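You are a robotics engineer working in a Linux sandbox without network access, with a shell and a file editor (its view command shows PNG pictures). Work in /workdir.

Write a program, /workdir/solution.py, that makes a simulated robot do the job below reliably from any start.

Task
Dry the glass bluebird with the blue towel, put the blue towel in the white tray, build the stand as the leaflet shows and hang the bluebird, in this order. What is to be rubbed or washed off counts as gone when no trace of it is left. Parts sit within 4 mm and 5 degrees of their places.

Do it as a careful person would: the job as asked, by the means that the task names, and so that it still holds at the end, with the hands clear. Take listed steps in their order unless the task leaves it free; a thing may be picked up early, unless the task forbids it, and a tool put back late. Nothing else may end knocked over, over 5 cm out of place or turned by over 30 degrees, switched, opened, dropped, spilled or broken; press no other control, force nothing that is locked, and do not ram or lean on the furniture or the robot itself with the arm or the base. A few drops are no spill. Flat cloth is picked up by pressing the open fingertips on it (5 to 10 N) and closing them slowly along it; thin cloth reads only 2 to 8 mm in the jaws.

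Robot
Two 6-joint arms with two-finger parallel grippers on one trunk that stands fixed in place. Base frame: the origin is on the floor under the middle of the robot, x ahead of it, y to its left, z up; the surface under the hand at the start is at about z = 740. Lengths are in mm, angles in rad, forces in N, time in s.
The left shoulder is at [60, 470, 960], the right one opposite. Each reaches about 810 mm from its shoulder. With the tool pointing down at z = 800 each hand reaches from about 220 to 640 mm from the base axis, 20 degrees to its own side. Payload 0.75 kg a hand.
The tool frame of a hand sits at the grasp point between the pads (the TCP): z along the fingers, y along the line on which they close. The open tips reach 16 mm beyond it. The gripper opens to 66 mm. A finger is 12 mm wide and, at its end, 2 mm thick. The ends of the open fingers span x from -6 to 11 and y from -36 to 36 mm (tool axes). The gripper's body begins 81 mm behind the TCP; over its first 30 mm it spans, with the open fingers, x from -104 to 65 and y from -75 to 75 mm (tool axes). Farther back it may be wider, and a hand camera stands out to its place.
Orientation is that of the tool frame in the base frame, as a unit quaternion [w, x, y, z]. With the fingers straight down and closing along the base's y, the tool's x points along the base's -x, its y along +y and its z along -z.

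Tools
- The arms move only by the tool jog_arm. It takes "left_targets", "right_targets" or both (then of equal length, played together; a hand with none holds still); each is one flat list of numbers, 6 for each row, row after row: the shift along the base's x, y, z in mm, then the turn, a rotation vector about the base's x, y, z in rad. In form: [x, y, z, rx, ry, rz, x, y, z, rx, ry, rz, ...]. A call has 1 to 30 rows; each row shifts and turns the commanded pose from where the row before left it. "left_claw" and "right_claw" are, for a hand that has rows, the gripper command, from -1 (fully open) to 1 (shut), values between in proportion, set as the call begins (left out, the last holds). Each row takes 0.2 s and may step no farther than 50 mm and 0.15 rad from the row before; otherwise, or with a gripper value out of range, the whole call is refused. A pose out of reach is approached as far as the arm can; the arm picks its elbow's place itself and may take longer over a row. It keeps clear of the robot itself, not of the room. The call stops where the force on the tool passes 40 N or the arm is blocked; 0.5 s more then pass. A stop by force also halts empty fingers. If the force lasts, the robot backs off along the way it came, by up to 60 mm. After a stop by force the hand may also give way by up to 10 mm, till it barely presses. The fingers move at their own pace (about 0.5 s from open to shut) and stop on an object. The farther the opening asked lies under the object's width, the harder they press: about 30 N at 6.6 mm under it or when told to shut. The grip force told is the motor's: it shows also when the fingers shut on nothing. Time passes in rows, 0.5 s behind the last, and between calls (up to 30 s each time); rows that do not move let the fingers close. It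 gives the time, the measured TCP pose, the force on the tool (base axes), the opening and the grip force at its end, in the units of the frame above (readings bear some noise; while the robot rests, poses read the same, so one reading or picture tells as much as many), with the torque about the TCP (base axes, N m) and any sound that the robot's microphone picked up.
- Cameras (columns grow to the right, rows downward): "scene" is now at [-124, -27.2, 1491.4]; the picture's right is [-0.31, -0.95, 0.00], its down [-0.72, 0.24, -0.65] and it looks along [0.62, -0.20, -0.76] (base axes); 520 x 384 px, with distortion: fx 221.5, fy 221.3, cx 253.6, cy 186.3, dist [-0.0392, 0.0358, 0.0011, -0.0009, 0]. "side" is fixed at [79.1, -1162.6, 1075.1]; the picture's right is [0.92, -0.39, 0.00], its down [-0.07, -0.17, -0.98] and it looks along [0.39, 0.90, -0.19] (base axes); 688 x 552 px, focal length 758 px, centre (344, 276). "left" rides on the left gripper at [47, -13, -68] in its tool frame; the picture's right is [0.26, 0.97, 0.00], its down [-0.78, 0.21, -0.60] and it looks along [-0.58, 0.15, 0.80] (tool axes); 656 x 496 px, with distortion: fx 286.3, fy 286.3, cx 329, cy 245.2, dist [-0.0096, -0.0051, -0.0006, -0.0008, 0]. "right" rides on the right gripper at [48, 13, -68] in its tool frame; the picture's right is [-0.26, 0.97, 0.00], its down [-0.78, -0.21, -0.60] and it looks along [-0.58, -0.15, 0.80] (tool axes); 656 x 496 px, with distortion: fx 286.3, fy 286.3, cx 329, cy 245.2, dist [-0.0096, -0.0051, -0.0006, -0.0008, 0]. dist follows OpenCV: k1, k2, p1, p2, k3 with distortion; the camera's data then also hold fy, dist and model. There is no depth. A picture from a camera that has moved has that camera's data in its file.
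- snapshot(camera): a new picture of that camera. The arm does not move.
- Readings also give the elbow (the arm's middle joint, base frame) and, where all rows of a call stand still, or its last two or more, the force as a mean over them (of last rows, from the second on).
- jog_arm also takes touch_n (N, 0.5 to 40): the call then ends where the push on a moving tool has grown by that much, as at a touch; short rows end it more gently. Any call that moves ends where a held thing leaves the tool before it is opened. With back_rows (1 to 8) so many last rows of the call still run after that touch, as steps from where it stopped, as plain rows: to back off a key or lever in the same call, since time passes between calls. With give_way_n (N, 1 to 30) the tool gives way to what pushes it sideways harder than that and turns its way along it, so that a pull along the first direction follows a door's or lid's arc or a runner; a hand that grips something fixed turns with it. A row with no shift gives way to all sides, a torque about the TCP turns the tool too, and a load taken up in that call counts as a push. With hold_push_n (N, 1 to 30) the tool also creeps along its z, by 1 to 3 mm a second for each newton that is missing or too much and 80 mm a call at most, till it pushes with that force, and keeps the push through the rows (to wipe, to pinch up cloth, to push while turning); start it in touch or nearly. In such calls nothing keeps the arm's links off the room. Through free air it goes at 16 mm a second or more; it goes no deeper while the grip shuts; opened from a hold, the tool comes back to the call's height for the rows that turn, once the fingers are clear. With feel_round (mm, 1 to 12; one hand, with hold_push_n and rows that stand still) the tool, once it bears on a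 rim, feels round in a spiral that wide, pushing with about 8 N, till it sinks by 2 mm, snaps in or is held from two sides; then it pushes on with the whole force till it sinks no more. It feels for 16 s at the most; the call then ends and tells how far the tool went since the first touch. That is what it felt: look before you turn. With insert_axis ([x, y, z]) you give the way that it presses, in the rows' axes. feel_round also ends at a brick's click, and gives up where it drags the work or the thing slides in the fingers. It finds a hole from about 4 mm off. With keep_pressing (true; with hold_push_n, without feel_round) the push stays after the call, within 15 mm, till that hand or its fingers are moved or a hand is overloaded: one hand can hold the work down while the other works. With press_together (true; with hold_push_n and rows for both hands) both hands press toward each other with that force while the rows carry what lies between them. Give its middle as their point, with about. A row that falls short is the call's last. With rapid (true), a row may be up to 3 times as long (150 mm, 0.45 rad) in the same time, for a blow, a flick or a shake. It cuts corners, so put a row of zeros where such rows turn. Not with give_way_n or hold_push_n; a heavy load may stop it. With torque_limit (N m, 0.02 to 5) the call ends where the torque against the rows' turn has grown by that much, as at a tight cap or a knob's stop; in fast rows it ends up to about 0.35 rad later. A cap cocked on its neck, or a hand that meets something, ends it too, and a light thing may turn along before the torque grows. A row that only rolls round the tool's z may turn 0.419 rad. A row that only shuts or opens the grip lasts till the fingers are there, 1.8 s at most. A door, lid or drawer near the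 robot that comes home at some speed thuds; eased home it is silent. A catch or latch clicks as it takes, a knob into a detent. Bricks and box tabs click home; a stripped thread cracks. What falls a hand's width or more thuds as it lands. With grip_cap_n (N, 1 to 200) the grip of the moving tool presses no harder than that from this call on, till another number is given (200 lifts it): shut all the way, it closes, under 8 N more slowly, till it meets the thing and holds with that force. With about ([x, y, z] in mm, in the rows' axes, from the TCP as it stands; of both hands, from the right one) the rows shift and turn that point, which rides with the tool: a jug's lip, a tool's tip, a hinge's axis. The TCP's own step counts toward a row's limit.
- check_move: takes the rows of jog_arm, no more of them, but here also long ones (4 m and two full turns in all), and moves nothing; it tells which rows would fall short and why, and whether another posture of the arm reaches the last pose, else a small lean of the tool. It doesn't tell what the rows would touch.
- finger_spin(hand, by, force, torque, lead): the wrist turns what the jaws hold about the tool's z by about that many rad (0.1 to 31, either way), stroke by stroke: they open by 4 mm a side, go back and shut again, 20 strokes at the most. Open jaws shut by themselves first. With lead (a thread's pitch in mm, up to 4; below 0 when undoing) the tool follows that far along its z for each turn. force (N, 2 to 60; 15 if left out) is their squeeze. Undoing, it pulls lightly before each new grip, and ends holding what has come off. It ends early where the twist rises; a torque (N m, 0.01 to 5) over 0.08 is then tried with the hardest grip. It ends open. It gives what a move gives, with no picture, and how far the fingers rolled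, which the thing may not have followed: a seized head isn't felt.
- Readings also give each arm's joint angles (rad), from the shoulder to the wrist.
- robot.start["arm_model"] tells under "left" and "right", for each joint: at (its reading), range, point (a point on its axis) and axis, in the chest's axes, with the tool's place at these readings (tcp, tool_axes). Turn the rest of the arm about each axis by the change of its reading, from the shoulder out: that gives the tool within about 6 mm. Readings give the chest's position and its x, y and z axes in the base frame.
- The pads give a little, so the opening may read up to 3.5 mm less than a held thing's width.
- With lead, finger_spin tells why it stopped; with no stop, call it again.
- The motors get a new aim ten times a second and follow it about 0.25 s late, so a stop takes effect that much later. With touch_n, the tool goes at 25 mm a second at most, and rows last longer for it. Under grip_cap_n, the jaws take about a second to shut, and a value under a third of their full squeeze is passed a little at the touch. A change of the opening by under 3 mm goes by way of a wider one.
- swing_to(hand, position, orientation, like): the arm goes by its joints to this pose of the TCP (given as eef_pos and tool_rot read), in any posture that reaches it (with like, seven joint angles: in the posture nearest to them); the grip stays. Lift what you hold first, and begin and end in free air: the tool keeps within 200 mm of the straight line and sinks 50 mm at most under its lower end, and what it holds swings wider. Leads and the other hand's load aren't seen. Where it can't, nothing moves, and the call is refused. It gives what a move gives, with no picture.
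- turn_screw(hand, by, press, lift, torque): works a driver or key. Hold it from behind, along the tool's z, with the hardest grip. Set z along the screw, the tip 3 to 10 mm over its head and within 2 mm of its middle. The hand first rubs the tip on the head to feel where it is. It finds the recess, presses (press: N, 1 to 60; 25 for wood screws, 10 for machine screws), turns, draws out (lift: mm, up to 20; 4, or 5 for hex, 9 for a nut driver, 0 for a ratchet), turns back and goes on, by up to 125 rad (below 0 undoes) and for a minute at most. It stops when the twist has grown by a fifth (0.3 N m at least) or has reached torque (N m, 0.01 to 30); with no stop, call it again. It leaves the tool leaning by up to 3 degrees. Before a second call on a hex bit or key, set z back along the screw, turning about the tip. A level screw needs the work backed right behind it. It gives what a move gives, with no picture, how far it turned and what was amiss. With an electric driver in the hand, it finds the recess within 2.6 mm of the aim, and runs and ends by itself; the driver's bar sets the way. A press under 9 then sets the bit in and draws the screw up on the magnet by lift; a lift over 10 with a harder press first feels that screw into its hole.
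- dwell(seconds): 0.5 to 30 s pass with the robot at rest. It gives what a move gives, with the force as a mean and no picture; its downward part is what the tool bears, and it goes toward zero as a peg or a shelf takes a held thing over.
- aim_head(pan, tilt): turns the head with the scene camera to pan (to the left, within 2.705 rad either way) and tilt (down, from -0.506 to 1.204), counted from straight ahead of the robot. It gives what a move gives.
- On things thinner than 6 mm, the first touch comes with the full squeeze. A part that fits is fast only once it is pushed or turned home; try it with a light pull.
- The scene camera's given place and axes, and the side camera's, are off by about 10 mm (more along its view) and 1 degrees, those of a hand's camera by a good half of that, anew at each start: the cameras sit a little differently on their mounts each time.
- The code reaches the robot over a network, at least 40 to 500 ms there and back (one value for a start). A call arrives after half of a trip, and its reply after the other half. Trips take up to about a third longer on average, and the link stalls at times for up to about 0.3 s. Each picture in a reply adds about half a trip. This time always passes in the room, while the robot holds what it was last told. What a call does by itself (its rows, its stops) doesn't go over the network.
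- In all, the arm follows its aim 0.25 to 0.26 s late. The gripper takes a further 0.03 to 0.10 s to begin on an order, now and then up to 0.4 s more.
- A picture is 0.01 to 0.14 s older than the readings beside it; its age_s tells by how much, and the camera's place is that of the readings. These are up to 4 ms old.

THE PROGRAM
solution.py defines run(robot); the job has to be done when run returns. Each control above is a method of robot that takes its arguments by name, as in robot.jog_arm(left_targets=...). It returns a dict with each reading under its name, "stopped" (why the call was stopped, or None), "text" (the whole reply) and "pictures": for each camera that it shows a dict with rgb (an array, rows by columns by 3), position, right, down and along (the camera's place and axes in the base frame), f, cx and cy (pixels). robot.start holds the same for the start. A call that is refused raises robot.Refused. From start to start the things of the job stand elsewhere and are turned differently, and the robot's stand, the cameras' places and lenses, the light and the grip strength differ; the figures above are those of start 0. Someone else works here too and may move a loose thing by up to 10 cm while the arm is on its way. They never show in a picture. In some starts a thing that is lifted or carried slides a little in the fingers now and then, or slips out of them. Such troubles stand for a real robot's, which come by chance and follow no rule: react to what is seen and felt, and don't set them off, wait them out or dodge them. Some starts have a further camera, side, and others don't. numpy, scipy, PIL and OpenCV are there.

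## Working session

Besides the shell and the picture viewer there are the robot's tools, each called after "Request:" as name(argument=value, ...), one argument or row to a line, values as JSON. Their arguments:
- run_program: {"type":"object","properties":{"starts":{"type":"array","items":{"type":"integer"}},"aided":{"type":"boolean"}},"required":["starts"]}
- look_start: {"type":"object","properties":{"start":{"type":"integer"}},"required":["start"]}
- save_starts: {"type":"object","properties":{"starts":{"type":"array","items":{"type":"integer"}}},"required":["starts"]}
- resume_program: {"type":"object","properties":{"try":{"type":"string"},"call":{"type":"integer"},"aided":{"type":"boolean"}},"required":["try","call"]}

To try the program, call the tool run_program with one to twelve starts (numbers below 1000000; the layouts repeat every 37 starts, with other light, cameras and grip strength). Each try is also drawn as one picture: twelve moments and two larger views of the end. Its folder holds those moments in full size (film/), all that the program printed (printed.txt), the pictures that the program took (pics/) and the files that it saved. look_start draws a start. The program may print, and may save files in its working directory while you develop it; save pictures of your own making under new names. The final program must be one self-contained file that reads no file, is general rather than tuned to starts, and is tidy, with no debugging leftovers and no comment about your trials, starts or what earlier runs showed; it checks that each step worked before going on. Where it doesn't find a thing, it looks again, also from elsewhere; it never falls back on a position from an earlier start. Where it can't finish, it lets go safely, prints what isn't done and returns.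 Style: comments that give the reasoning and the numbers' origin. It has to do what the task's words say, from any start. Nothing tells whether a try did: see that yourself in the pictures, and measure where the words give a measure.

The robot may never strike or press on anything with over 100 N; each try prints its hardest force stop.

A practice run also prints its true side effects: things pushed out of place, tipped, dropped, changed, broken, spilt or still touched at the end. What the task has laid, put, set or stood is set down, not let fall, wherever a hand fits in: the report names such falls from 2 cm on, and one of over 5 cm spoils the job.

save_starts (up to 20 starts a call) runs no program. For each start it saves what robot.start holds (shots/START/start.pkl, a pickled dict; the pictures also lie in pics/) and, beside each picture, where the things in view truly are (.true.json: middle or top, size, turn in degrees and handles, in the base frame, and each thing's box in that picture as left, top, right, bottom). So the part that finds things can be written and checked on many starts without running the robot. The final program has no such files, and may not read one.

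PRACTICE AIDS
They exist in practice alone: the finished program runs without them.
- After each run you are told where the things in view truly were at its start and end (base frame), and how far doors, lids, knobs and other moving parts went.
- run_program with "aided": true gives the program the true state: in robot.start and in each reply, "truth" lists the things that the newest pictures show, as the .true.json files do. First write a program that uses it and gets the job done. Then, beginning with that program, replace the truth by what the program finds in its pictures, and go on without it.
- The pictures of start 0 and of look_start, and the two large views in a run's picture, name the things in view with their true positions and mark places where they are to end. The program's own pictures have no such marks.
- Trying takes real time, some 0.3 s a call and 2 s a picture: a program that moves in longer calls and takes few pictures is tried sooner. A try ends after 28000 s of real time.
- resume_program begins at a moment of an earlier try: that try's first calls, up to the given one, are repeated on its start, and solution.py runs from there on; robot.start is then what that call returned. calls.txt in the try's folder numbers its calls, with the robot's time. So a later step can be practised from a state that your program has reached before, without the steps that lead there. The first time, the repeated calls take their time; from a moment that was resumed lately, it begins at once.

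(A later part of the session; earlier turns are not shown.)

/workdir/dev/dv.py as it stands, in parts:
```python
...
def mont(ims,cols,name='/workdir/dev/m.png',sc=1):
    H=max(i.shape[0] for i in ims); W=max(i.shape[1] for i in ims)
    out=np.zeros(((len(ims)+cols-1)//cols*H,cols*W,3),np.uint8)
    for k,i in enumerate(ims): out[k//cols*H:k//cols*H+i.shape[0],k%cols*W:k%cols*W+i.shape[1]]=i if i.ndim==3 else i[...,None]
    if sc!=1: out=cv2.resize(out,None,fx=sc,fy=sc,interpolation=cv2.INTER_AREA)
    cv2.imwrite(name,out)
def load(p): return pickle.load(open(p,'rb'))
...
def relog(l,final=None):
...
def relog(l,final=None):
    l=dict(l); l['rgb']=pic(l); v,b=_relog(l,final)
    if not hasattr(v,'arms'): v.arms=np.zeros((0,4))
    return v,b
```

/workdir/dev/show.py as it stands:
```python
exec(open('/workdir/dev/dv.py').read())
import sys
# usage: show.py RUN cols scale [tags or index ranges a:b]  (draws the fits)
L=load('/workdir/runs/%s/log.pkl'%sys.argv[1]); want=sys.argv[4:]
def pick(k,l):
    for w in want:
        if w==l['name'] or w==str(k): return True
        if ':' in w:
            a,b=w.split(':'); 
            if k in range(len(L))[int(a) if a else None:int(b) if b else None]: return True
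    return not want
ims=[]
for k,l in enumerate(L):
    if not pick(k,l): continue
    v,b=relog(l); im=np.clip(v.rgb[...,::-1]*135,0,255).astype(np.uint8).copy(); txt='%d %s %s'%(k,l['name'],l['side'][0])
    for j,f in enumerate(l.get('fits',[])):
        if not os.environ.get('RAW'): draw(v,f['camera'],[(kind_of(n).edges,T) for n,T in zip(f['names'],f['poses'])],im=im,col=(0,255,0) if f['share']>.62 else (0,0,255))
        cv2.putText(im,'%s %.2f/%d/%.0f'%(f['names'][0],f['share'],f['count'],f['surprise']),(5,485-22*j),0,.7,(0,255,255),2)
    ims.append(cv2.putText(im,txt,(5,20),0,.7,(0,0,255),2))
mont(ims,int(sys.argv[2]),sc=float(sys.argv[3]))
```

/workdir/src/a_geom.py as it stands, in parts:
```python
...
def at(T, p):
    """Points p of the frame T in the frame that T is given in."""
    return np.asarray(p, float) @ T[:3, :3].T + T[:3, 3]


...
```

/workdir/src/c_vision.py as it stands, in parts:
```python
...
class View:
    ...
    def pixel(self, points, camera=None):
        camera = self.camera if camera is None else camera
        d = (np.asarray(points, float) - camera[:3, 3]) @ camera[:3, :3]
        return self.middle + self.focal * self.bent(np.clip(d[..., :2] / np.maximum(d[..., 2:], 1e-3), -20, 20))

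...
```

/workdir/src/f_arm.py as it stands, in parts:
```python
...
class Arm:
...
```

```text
truly, at the end (base frame, mm): blue towel middle [383.0, 50.0, 748.0], its own corners [[316.0, 131.0, 746.0], [316.0, -32.0, 750.0], [455.0, -21.0, 748.0], [455.0, 121.0, 755.0]], 83% lying open; glass bluebird middle [491.0, 220.0, 787.0], turned -90.0 degrees; dish top [383.0, -220.0, 744.0], turned -82.0 degrees; slate stand base middle [532.0, 8.0, 757.0], turned 89.0 degrees; brass upright middle [595.0, -180.0, 847.0], turned -90.0 degrees; brass upright middle [595.0, -230.0, 847.0], turned -90.0 degrees; oak cross bar middle [434.0, -399.0, 748.0], turned -12.0 degrees; brass hook middle [420.0, -389.0, 755.0], turned -19.0 degrees; heart case middle [375.0, -555.0, 748.0], turned -90.0 degrees; wax pot middle [470.0, -555.0, 748.0], turned -90.0 degrees; mailer left inner wall middle [440.0, -683.0, 741.0], turned to 0.0 degrees (shut 90.0, open 0.0); mailer left wall top middle [440.0, -723.0, 741.0], turned to 0.0 degrees (shut 90.0, open 0.0); mailer left front ear middle [344.0, -779.0, 741.0], turned to -0.0 degrees (shut 90.0, open 0.0); mailer left outer wall middle [440.0, -764.0, 741.0], turned to -0.0 degrees (shut 90.0, open 0.0); buffer middle [560.0, -555.0, 748.0], turned -90.0 degrees; bluebird stand leaflet middle [784.0, -124.0, 873.0], turned -92.0 degrees
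truly, parts that move: mailer left inner wall turns from 90 (shut) to 0 (open) degrees: 0 at the start, 0 to 0 on the way, 0 at the end; mailer left wall top turns from 90 (shut) to 0 (open) degrees: 0 at the start, 0 to 0 on the way, 0 at the end; mailer left front ear turns from 90 (shut) to 0 (open) degrees: -0 at the start, -0 to -0 on the way, -0 at the end; mailer left outer wall turns from 90 (shut) to 0 (open) degrees: -0 at the start, -0 to -0 on the way, -0 at the end; mailer left back ear turns from 90 (shut) to 0 (open) degrees: 0 at the start, 0 to 0 on the way, 0 at the end
[{"name": "glass bluebird", "centre": [491.0, 220.0, 787.0], "size": [110.0, 164.0, 5.0], "yaw": -90.0, "tilt": 0, "foot_top_z": [785.0, 790.0]}]
f0.70 f0.74 r [1, 1, 1, 0, 1] r [1, 1, 1, 1, 0] r [1, 1, 1, 1, 0] r [1, 1, 1, 1, 1] f0.97 f0.97 l [1, 1, 1, 1, 1] l [1, 1, 0, 0, 1] l [1, 1, 1, 1, 1] True True [147.2 147.1 152.1] [151.8 147.6 149.3] 85.9

start 68: the program ran to its end; ended at 117 s after 46 calls; force stops 0; side effects: none; picture: runs/015_start68/film.png
truly, at the start (base frame, mm): blue towel middle [383.0, 50.0, 748.0], its own corners [[316.0, 131.0, 746.0], [316.0, -32.0, 750.0], [455.0, -21.0, 748.0], [455.0, 121.0, 755.0]], 83% lying open; glass bluebird middle [491.0, 220.0, 787.0], turned -90.0 degrees; dish top [398.0, -193.0, 744.0], turned -86.0 degrees; slate stand base middle [541.0, 73.0, 757.0], turned 75.0 degrees; brass upright middle [595.0, -180.0, 847.0], turned -90.0 degrees; brass upright middle [595.0, -230.0, 847.0], turned -90.0 degrees; oak cross bar middle [531.0, -266.0, 748.0], turned -77.0 degrees; brass hook middle [541.0, -215.0, 754.0], turned -41.0 degrees; mailer left front ear middle [344.0, -779.0, 741.0], turned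 to -0.0 degrees (shut 90.0, open 0.0); mailer left inner wall middle [440.0, -683.0, 741.0], turned to 0.0 degrees (shut 90.0, open 0.0); mailer left wall top middle [440.0, -723.0, 741.0], turned to 0.0 degrees (shut 90.0, open 0.0); mailer left outer wall middle [440.0, -764.0, 741.0], turned to -0.0 degrees (shut 90.0, open 0.0); heart case middle [375.0, -555.0, 748.0], turned -90.0 degrees; wax pot middle [470.0, -555.0, 748.0], turned -90.0 degrees; mailer front wall middle [343.0, -900.0, 741.0], turned to -0.0 degrees (shut 90.0, open 0.0); mailer left back ear middle [535.0, -779.0, 741.0], turned to 0.0 degrees (shut 90.0, open 0.0)
truly, at the end (base frame, mm): blue towel middle [383.0, 50.0, 748.0], its own corners [[316.0, 131.0, 746.0], [316.0, -32.0, 750.0], [455.0, -21.0, 748.0], [455.0, 121.0, 755.0]], 83% lying open; glass bluebird middle [491.0, 220.0, 787.0], turned -90.0 degrees; dish top [398.0, -193.0, 744.0], turned -86.0 degrees; slate stand base middle [541.0, 73.0, 757.0], turned 75.0 degrees; brass upright middle [595.0, -180.0, 847.0], turned -90.0 degrees; brass upright middle [595.0, -230.0, 847.0], turned -90.0 degrees; oak cross bar middle [531.0, -266.0, 748.0], turned -77.0 degrees; brass hook middle [541.0, -215.0, 754.0], turned -41.0 degrees; heart case middle [375.0, -555.0, 748.0], turned -90.0 degrees; wax pot middle [470.0, -555.0, 748.0], turned -90.0 degrees; mailer left inner wall middle [440.0, -683.0, 741.0], turned to 0.0 degrees (shut 90.0, open 0.0); mailer left wall top middle [440.0, -723.0, 741.0], turned to 0.0 degrees (shut 90.0, open 0.0); mailer left front ear middle [344.0, -779.0, 741.0], turned to -0.0 degrees (shut 90.0, open 0.0); mailer left outer wall middle [440.0, -764.0, 741.0], turned to -0.0 degrees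 (shut 90.0, open 0.0); buffer middle [560.0, -555.0, 748.0], turned -90.0 degrees; bluebird stand leaflet middle [755.0, -21.0, 873.0], turned -86.0 degrees
truly, parts that move: mailer left front ear turns from 90 (shut) to 0 (open) degrees: -0 at the start, -0 to -0 on the way, -0 at the end; mailer left inner wall turns from 90 (shut) to 0 (open) degrees: 0 at the start, 0 to 0 on the way, 0 at the end; mailer left wall top turns from 90 (shut) to 0 (open) degrees: 0 at the start, 0 to 0 on the way, 0 at the end; mailer left outer wall turns from 90 (shut) to 0 (open) degrees: -0 at the start, -0 to -0 on the way, -0 at the end; mailer front wall turns from 90 (shut) to 0 (open) degrees: -0 at the start, -0 to -0 on the way, -0 at the end; mailer left back ear turns from 90 (shut) to 0 (open) degrees: 0 at the start, 0 to 0 on the way, 0 at the end
[{"name": "glass bluebird", "centre": [491.0, 220.0, 787.0], "size": [110.0, 164.0, 5.0], "yaw": -90.0, "tilt": 0, "foot_top_z": [785.0, 790.0]}]
f0.94 f0.95 r [1, 1, 1, 1, 1] r [1, 1, 1, 1, 1] r [1, 1, 1, 1, 0] r [1, 1, 1, 1, 1] f0.95 f0.97 l [1, 1, 1, 1, 1] l [1, 1, 1, 1, 1] l [1, 1, 1, 1, 1] True True [157.4 159.1 162.3] [122.6 121.  123.3] 116.7

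start 70: the program ran to its end; ended at 86 s after 42 calls; force stops 0; side effects: none; picture: runs/015_start70/film.png
truly, at the start (base frame, mm): blue towel middle [333.0, 0.0, 748.0], its own corners [[266.0, 81.0, 746.0], [266.0, -82.0, 750.0], [405.0, -71.0, 748.0], [405.0, 71.0, 755.0]], 83% lying open; glass bluebird middle [441.0, 170.0, 787.0], turned -90.0 degrees; dish top [342.0, -247.0, 744.0], turned -85.0 degrees; slate stand base middle [494.0, -6.0, 757.0], turned -89.0 degrees; brass upright middle [545.0, -230.0, 847.0], turned -90.0 degrees; brass upright middle [545.0, -280.0, 847.0], turned -90.0 degrees; oak cross bar middle [487.0, -268.0, 748.0], turned -88.0 degrees; brass hook middle [485.0, -264.0, 761.0], turned -6.0 degrees; mailer left inner wall middle [390.0, -733.0, 741.0], turned to 0.0 degrees (shut 90.0, open 0.0); mailer left wall top middle [390.0, -773.0, 741.0], turned to 0.0 degrees (shut 90.0, open 0.0); heart case middle [325.0, -605.0, 748.0], turned -90.0 degrees; mailer left front ear middle [294.0, -829.0, 741.0], turned to -0.0 degrees (shut 90.0, open 0.0); mailer left outer wall middle [390.0, -814.0, 741.0], turned to -0.0 degrees (shut 90.0, open 0.0); wax pot middle [420.0, -605.0, 748.0], turned -90.0 degrees; mailer left back ear middle [485.0, -829.0, 741.0], turned to 0.0 degrees (shut 90.0, open 0.0); buffer middle [510.0, -605.0, 748.0], turned -90.0 degrees
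truly, at the end (base frame, mm): blue towel middle [333.0, 0.0, 748.0], its own corners [[266.0, 81.0, 746.0], [266.0, -82.0, 750.0], [405.0, -71.0, 748.0], [405.0, 71.0, 755.0]], 83% lying open; glass bluebird middle [441.0, 170.0, 787.0], turned -90.0 degrees; dish top [342.0, -247.0, 744.0], turned -85.0 degrees; slate stand base middle [494.0, -6.0, 757.0], turned -89.0 degrees; brass upright middle [545.0, -230.0, 847.0], turned -90.0 degrees; brass upright middle [545.0, -280.0, 847.0], turned -90.0 degrees; oak cross bar middle [487.0, -268.0, 748.0], turned -88.0 degrees; brass hook middle [485.0, -264.0, 761.0], turned -6.0 degrees; heart case middle [325.0, -605.0, 748.0], turned -90.0 degrees; wax pot middle [420.0, -605.0, 748.0], turned -90.0 degrees; mailer left inner wall middle [390.0, -733.0, 741.0], turned to 0.0 degrees (shut 90.0, open 0.0); buffer middle [510.0, -605.0, 748.0], turned -90.0 degrees; mailer left wall top middle [390.0, -773.0, 741.0], turned to 0.0 degrees (shut 90.0, open 0.0); mailer left outer wall middle [390.0, -814.0, 741.0], turned to -0.0 degrees (shut 90.0, open 0.0); mailer left front ear middle [294.0, -829.0, 741.0], turned to -0.0 degrees (shut 90.0, open 0.0); bluebird stand leaflet middle [756.0, -102.0, 873.0], turned -78.0 degrees
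truly, parts that move: mailer left inner wall turns from 90 (shut) to 0 (open) degrees: 0 at the start, 0 to 0 on the way, 0 at the end; mailer left wall top turns from 90 (shut) to 0 (open) degrees: 0 at the start, 0 to 0 on the way, 0 at the end; mailer left front ear turns from 90 (shut) to 0 (open) degrees: -0 at the start, -0 to -0 on the way, -0 at the end; mailer left outer wall turns from 90 (shut) to 0 (open) degrees: -0 at the start, -0 to -0 on the way, -0 at the end; mailer left back ear turns from 90 (shut) to 0 (open) degrees: 0 at the start, 0 to 0 on the way, 0 at the end
[{"name": "glass bluebird", "centre": [441.0, 170.0, 787.0], "size": [110.0, 164.0, 5.0], "yaw": -90.0, "tilt": 0, "foot_top_z": [785.0, 790.0]}]
f0.98 f0.92 r [1, 1, 1, 1, 1] r [1, 1, 1, 1, 1] r [0, 1, 1, 1, 0] r [1, 1, 1, 1, 1] f0.97 f0.97 l [1, 1, 1, 1, 1] l [1, 1, 1, 1, 1] l [1, 1, 1, 1, 1] True True [202.  185.8 175.1] [154.  157.1 161.5] 86.0

start 37: the program ran to its end; ended at 90 s after 42 calls; force stops 0; side effects: none; picture: runs/015_start37/film.png
truly, at the start (base frame, mm): blue towel middle [383.0, -50.0, 748.0], its own corners [[316.0, 31.0, 746.0], [316.0, -132.0, 750.0], [455.0, -121.0, 748.0], [455.0, 21.0, 755.0]], 83% lying open; glass bluebird middle [491.0, 120.0, 787.0], turned -90.0 degrees; dish top [418.0, -261.0, 744.0], turned -90.0 degrees; slate stand base middle [585.0, -95.0, 757.0], turned -76.0 degrees; brass upright middle [595.0, -280.0, 847.0], turned -90.0 degrees; brass upright middle [595.0, -330.0, 847.0], turned -90.0 degrees; oak cross bar middle [510.0, -459.0, 748.0], turned 14.0 degrees; brass hook middle [515.0, -507.0, 747.0], turned 75.0 degrees; heart case middle [375.0, -655.0, 748.0], turned -90.0 degrees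; mailer left front ear middle [344.0, -879.0, 741.0], turned to -0.0 degrees (shut 90.0, open 0.0); mailer left inner wall middle [440.0, -783.0, 741.0], turned to 0.0 degrees (shut 90.0, open 0.0); mailer left wall top middle [440.0, -823.0, 741.0], turned to 0.0 degrees (shut 90.0, open 0.0); mailer left outer wall middle [440.0, -864.0, 741.0], turned to -0.0 degrees (shut 90.0, open 0.0); wax pot middle [470.0, -655.0, 748.0], turned -90.0 degrees; mailer front wall middle [343.0, -1000.0, 741.0], turned to -0.0 degrees (shut 90.0, open 0.0); mailer left back ear middle [535.0, -879.0, 741.0], turned to 0.0 degrees (shut 90.0, open 0.0)
truly, at the end (base frame, mm): blue towel middle [383.0, -50.0, 748.0], its own corners [[316.0, 31.0, 746.0], [316.0, -132.0, 750.0], [455.0, -121.0, 748.0], [455.0, 21.0, 755.0]], 83% lying open; glass bluebird middle [491.0, 120.0, 787.0], turned -90.0 degrees; dish top [418.0, -261.0, 744.0], turned -90.0 degrees; slate stand base middle [585.0, -95.0, 757.0], turned -76.0 degrees; brass upright middle [595.0, -280.0, 847.0], turned -90.0 degrees; brass upright middle [595.0, -330.0, 847.0], turned -90.0 degrees; oak cross bar middle [510.0, -459.0, 748.0], turned 14.0 degrees; brass hook middle [515.0, -507.0, 747.0], turned 75.0 degrees; heart case middle [375.0, -655.0, 748.0], turned -90.0 degrees; wax pot middle [470.0, -655.0, 748.0], turned -90.0 degrees; bluebird stand leaflet middle [794.0, -30.0, 873.0], turned -91.0 degrees; white tray middle [418.0, -261.0, 752.0], turned -90.0 degrees; mailer left inner wall middle [440.0, -783.0, 741.0], turned to 0.0 degrees (shut 90.0, open 0.0); buffer middle [560.0, -655.0, 748.0], turned -90.0 degrees; mailer left wall top middle [440.0, -823.0, 741.0], turned to 0.0 degrees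 (shut 90.0, open 0.0); mailer left front ear middle [344.0, -879.0, 741.0], turned to -0.0 degrees (shut 90.0, open 0.0)
truly, parts that move: mailer left front ear turns from 90 (shut) to 0 (open) degrees: -0 at the start, -0 to -0 on the way, -0 at the end; mailer left inner wall turns from 90 (shut) to 0 (open) degrees: 0 at the start, 0 to 0 on the way, 0 at the end; mailer left wall top turns from 90 (shut) to 0 (open) degrees: 0 at the start, 0 to 0 on the way, 0 at the end; mailer left outer wall turns from 90 (shut) to 0 (open) degrees: -0 at the start, -0 to -0 on the way, -0 at the end; mailer front wall turns from 90 (shut) to 0 (open) degrees: -0 at the start, -0 to -0 on the way, -0 at the end; mailer left back ear turns from 90 (shut) to 0 (open) degrees: 0 at the start, 0 to 0 on the way, 0 at the end; mailer left lid wing turns from 90 (shut) to 0 (open) degrees: 0 at the start, 0 to 0 on the way, 0 at the end
[{"name": "glass bluebird", "centre": [491.0, 120.0, 787.0], "size": [110.0, 164.0, 5.0], "yaw": -90.0, "tilt": 0, "foot_top_z": [785.0, 790.0]}]
f1.00 f0.92 r [1, 1, 0, 0, 1] r [1, 1, 1, 1, 1] r [1, 1, 1, 1, 0] r [1, 1, 1, 1, 1] f0.96 f0.88 l [1, 1, 1, 1, 1] l [1, 1, 0, 0, 1] l [1, 1, 1, 1, 1] True True [154.8 145.4 143.4] [134.4 129.3 129.9] 89.6

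start 51: the program ran to its end; ended at 100 s after 40 calls; force stops 0; side effects: none; picture: runs/015_start51/film.png
truly, at the start (base frame, mm): blue towel middle [333.0, -50.0, 748.0], its own corners [[266.0, 31.0, 746.0], [266.0, -132.0, 750.0], [405.0, -121.0, 748.0], [405.0, 21.0, 755.0]], 83% lying open; glass bluebird middle [441.0, 120.0, 787.0], turned -90.0 degrees; dish top [345.0, -330.0, 744.0], turned -93.0 degrees; slate stand base middle [528.0, -53.0, 757.0], turned -68.0 degrees; brass upright middle [545.0, -280.0, 847.0], turned -90.0 degrees; brass upright middle [545.0, -330.0, 847.0], turned -90.0 degrees; oak cross bar middle [496.0, -368.0, 748.0], turned -90.0 degrees; brass hook middle [550.0, -242.0, 746.0], turned -98.0 degrees; heart case middle [325.0, -655.0, 748.0], turned -90.0 degrees; mailer left inner wall middle [390.0, -783.0, 741.0], turned to 0.0 degrees (shut 90.0, open 0.0); mailer left wall top middle [390.0, -823.0, 741.0], turned to 0.0 degrees (shut 90.0, open 0.0); mailer left front ear middle [294.0, -879.0, 741.0], turned to -0.0 degrees (shut 90.0, open 0.0); mailer left outer wall middle [390.0, -864.0, 741.0], turned to -0.0 degrees (shut 90.0, open 0.0); wax pot middle [420.0, -655.0, 748.0], turned -90.0 degrees; mailer left back ear middle [485.0, -879.0, 741.0], turned to 0.0 degrees (shut 90.0, open 0.0); buffer middle [510.0, -655.0, 748.0], turned -90.0 degrees
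truly, at the end (base frame, mm): blue towel middle [333.0, -50.0, 748.0], its own corners [[266.0, 31.0, 746.0], [266.0, -132.0, 750.0], [405.0, -121.0, 748.0], [405.0, 21.0, 755.0]], 83% lying open; glass bluebird middle [441.0, 120.0, 787.0], turned -90.0 degrees; dish top [345.0, -330.0, 744.0], turned -93.0 degrees; slate stand base middle [528.0, -53.0, 757.0], turned -68.0 degrees; brass upright middle [545.0, -280.0, 847.0], turned -90.0 degrees; brass upright middle [545.0, -330.0, 847.0], turned -90.0 degrees; oak cross bar middle [496.0, -368.0, 748.0], turned -90.0 degrees; brass hook middle [550.0, -242.0, 746.0], turned -98.0 degrees; heart case middle [325.0, -655.0, 748.0], turned -90.0 degrees; wax pot middle [420.0, -655.0, 748.0], turned -90.0 degrees; bluebird stand leaflet middle [770.0, -80.0, 873.0], turned -96.0 degrees; buffer middle [510.0, -655.0, 748.0], turned -90.0 degrees; white tray middle [345.0, -330.0, 752.0], turned -93.0 degrees; mailer left inner wall middle [390.0, -783.0, 741.0], turned to 0.0 degrees (shut 90.0, open 0.0); mailer left wall top middle [390.0, -823.0, 741.0], turned to 0.0 degrees (shut 90.0, open 0.0); mailer left outer wall middle [390.0, -864.0, 741.0], turned to -0.0 degrees (shut 90.0, open 0.0)
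truly, parts that move: mailer left inner wall turns from 90 (shut) to 0 (open) degrees: 0 at the start, 0 to 0 on the way, 0 at the end; mailer left wall top turns from 90 (shut) to 0 (open) degrees: 0 at the start, 0 to 0 on the way, 0 at the end; mailer left front ear turns from 90 (shut) to 0 (open) degrees: -0 at the start, -0 to -0 on the way, -0 at the end; mailer left outer wall turns from 90 (shut) to 0 (open) degrees: -0 at the start, -0 to -0 on the way, -0 at the end; mailer left back ear turns from 90 (shut) to 0 (open) degrees: 0 at the start, 0 to 0 on the way, 0 at the end
[{"name": "glass bluebird", "centre": [441.0, 120.0, 787.0], "size": [110.0, 164.0, 5.0], "yaw": -90.0, "tilt": 0, "foot_top_z": [785.0, 790.0]}]
f0.96 f0.96 r [1, 0, 0, 0, 1] r [1, 1, 1, 1, 1] r [1, 1, 1, 1, 1] r [1, 1, 1, 1, 1] f0.97 f1.00 l [1, 1, 1, 1, 1] l [1, 1, 1, 1, 1] l [1, 0, 0, 0, 1] True True [133.  134.3 144.4] [141.7 139.8 144.7] 99.8

start 58: the program ran to its end; ended at 95 s after 42 calls; force stops 0; side effects: none; picture: runs/015_start58/film.png
truly, at the start (base frame, mm): blue towel middle [333.0, 0.0, 748.0], its own corners [[266.0, 81.0, 746.0], [266.0, -82.0, 750.0], [405.0, -70.0, 748.0], [405.0, 71.0, 755.0]], 83% lying open; glass bluebird middle [441.0, 170.0, 787.0], turned -90.0 degrees; dish top [369.0, -247.0, 744.0], turned 177.0 degrees; slate stand base middle [537.0, -38.0, 757.0], turned -93.0 degrees; brass upright middle [545.0, -230.0, 847.0], turned -90.0 degrees; brass upright middle [545.0, -280.0, 847.0], turned -90.0 degrees; oak cross bar middle [624.0, -388.0, 748.0], turned 176.0 degrees; brass hook middle [389.0, -105.0, 746.0], turned 136.0 degrees; mailer left inner wall middle [390.0, -733.0, 741.0], turned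 to 0.0 degrees (shut 90.0, open 0.0); mailer left wall top middle [390.0, -773.0, 741.0], turned to 0.0 degrees (shut 90.0, open 0.0); heart case middle [325.0, -605.0, 748.0], turned -90.0 degrees; mailer left front ear middle [295.0, -828.0, 741.0], turned to -0.0 degrees (shut 90.0, open 0.0); mailer left outer wall middle [390.0, -814.0, 741.0], turned to -0.0 degrees (shut 90.0, open 0.0); wax pot middle [420.0, -605.0, 748.0], turned -90.0 degrees; mailer left back ear middle [485.0, -828.0, 741.0], turned to 0.0 degrees (shut 90.0, open 0.0); buffer middle [510.0, -605.0, 748.0], turned -90.0 degrees
truly, at the end (base frame, mm): blue towel middle [333.0, 0.0, 748.0], its own corners [[266.0, 81.0, 746.0], [266.0, -82.0, 750.0], [405.0, -70.0, 748.0], [405.0, 71.0, 755.0]], 83% lying open; glass bluebird middle [441.0, 170.0, 787.0], turned -90.0 degrees; dish top [369.0, -247.0, 744.0], turned 177.0 degrees; slate stand base middle [537.0, -38.0, 757.0], turned -93.0 degrees; brass upright middle [545.0, -230.0, 847.0], turned -90.0 degrees; brass upright middle [545.0, -280.0, 847.0], turned -90.0 degrees; oak cross bar middle [624.0, -388.0, 748.0], turned 176.0 degrees; brass hook middle [389.0, -105.0, 746.0], turned 136.0 degrees; heart case middle [325.0, -605.0, 748.0], turned -90.0 degrees; bluebird stand leaflet middle [753.0, 13.0, 873.0], turned -82.0 degrees; wax pot middle [420.0, -605.0, 748.0], turned -90.0 degrees; mailer left inner wall middle [390.0, -733.0, 741.0], turned to 0.0 degrees (shut 90.0, open 0.0); buffer middle [510.0, -605.0, 748.0], turned -90.0 degrees; mailer left wall top middle [390.0, -773.0, 741.0], turned to 0.0 degrees (shut 90.0, open 0.0); mailer left front ear middle [295.0, -828.0, 741.0], turned to -0.0 degrees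 (shut 90.0, open 0.0); mailer left outer wall middle [390.0, -814.0, 741.0], turned to -0.0 degrees (shut 90.0, open 0.0)
truly, parts that move: mailer left inner wall turns from 90 (shut) to 0 (open) degrees: 0 at the start, 0 to 0 on the way, 0 at the end; mailer left wall top turns from 90 (shut) to 0 (open) degrees: 0 at the start, 0 to 0 on the way, 0 at the end; mailer left front ear turns from 90 (shut) to 0 (open) degrees: -0 at the start, -0 to -0 on the way, -0 at the end; mailer left outer wall turns from 90 (shut) to 0 (open) degrees: -0 at the start, -0 to -0 on the way, -0 at the end; mailer left back ear turns from 90 (shut) to 0 (open) degrees: 0 at the start, 0 to 0 on the way, 0 at the end
[{"name": "glass bluebird", "centre": [441.0, 170.0, 787.0], "size": [110.0, 164.0, 5.0], "yaw": -90.0, "tilt": 0, "foot_top_z": [785.0, 790.0]}]
f0.98 f0.97 r [1, 1, 1, 0, 1] r [1, 1, 1, 1, 0] r [1, 1, 1, 1, 0] r [1, 1, 1, 1, 1] f0.98 f0.94 l [1, 1, 1, 1, 1] l [1, 1, 0, 0, 1] l [1, 1, 1, 1, 1] True True [130.3 125.2 120. ] [140.3 138.4 133.6] 94.4
```

```bash
cd /workdir
cat > dev/hk.py <<'E'
exec(open('/workdir/dev/dv.py').read())
ims=[]
for d in sorted(glob.glob('runs/015_*')):
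    L=load(d+'/log.pkl')
    for l in L:
        if l['name']=='hook':
            v,b=relog(l); u=v.pixel(at(b['hook'],(0,-18,-1))).astype(int)
            im=cv2.copyMakeBorder(np.clip(v.rgb[...,::-1]*150,0,255).astype(np.uint8),100,100,100,100,0)
            ims.append(cv2.putText(im[u[1]:u[1]+200,u[0]:u[0]+200].copy(),d[-2:],(3,15),0,.5,(0,0,255),1))
mont(ims,8)
E
python3 dev/hk.py; cp dev/m.png dev/m2.png; RAW=1 python3 dev/show.py 015_start70 3 0.75 survey
```

```text
(no output)
```

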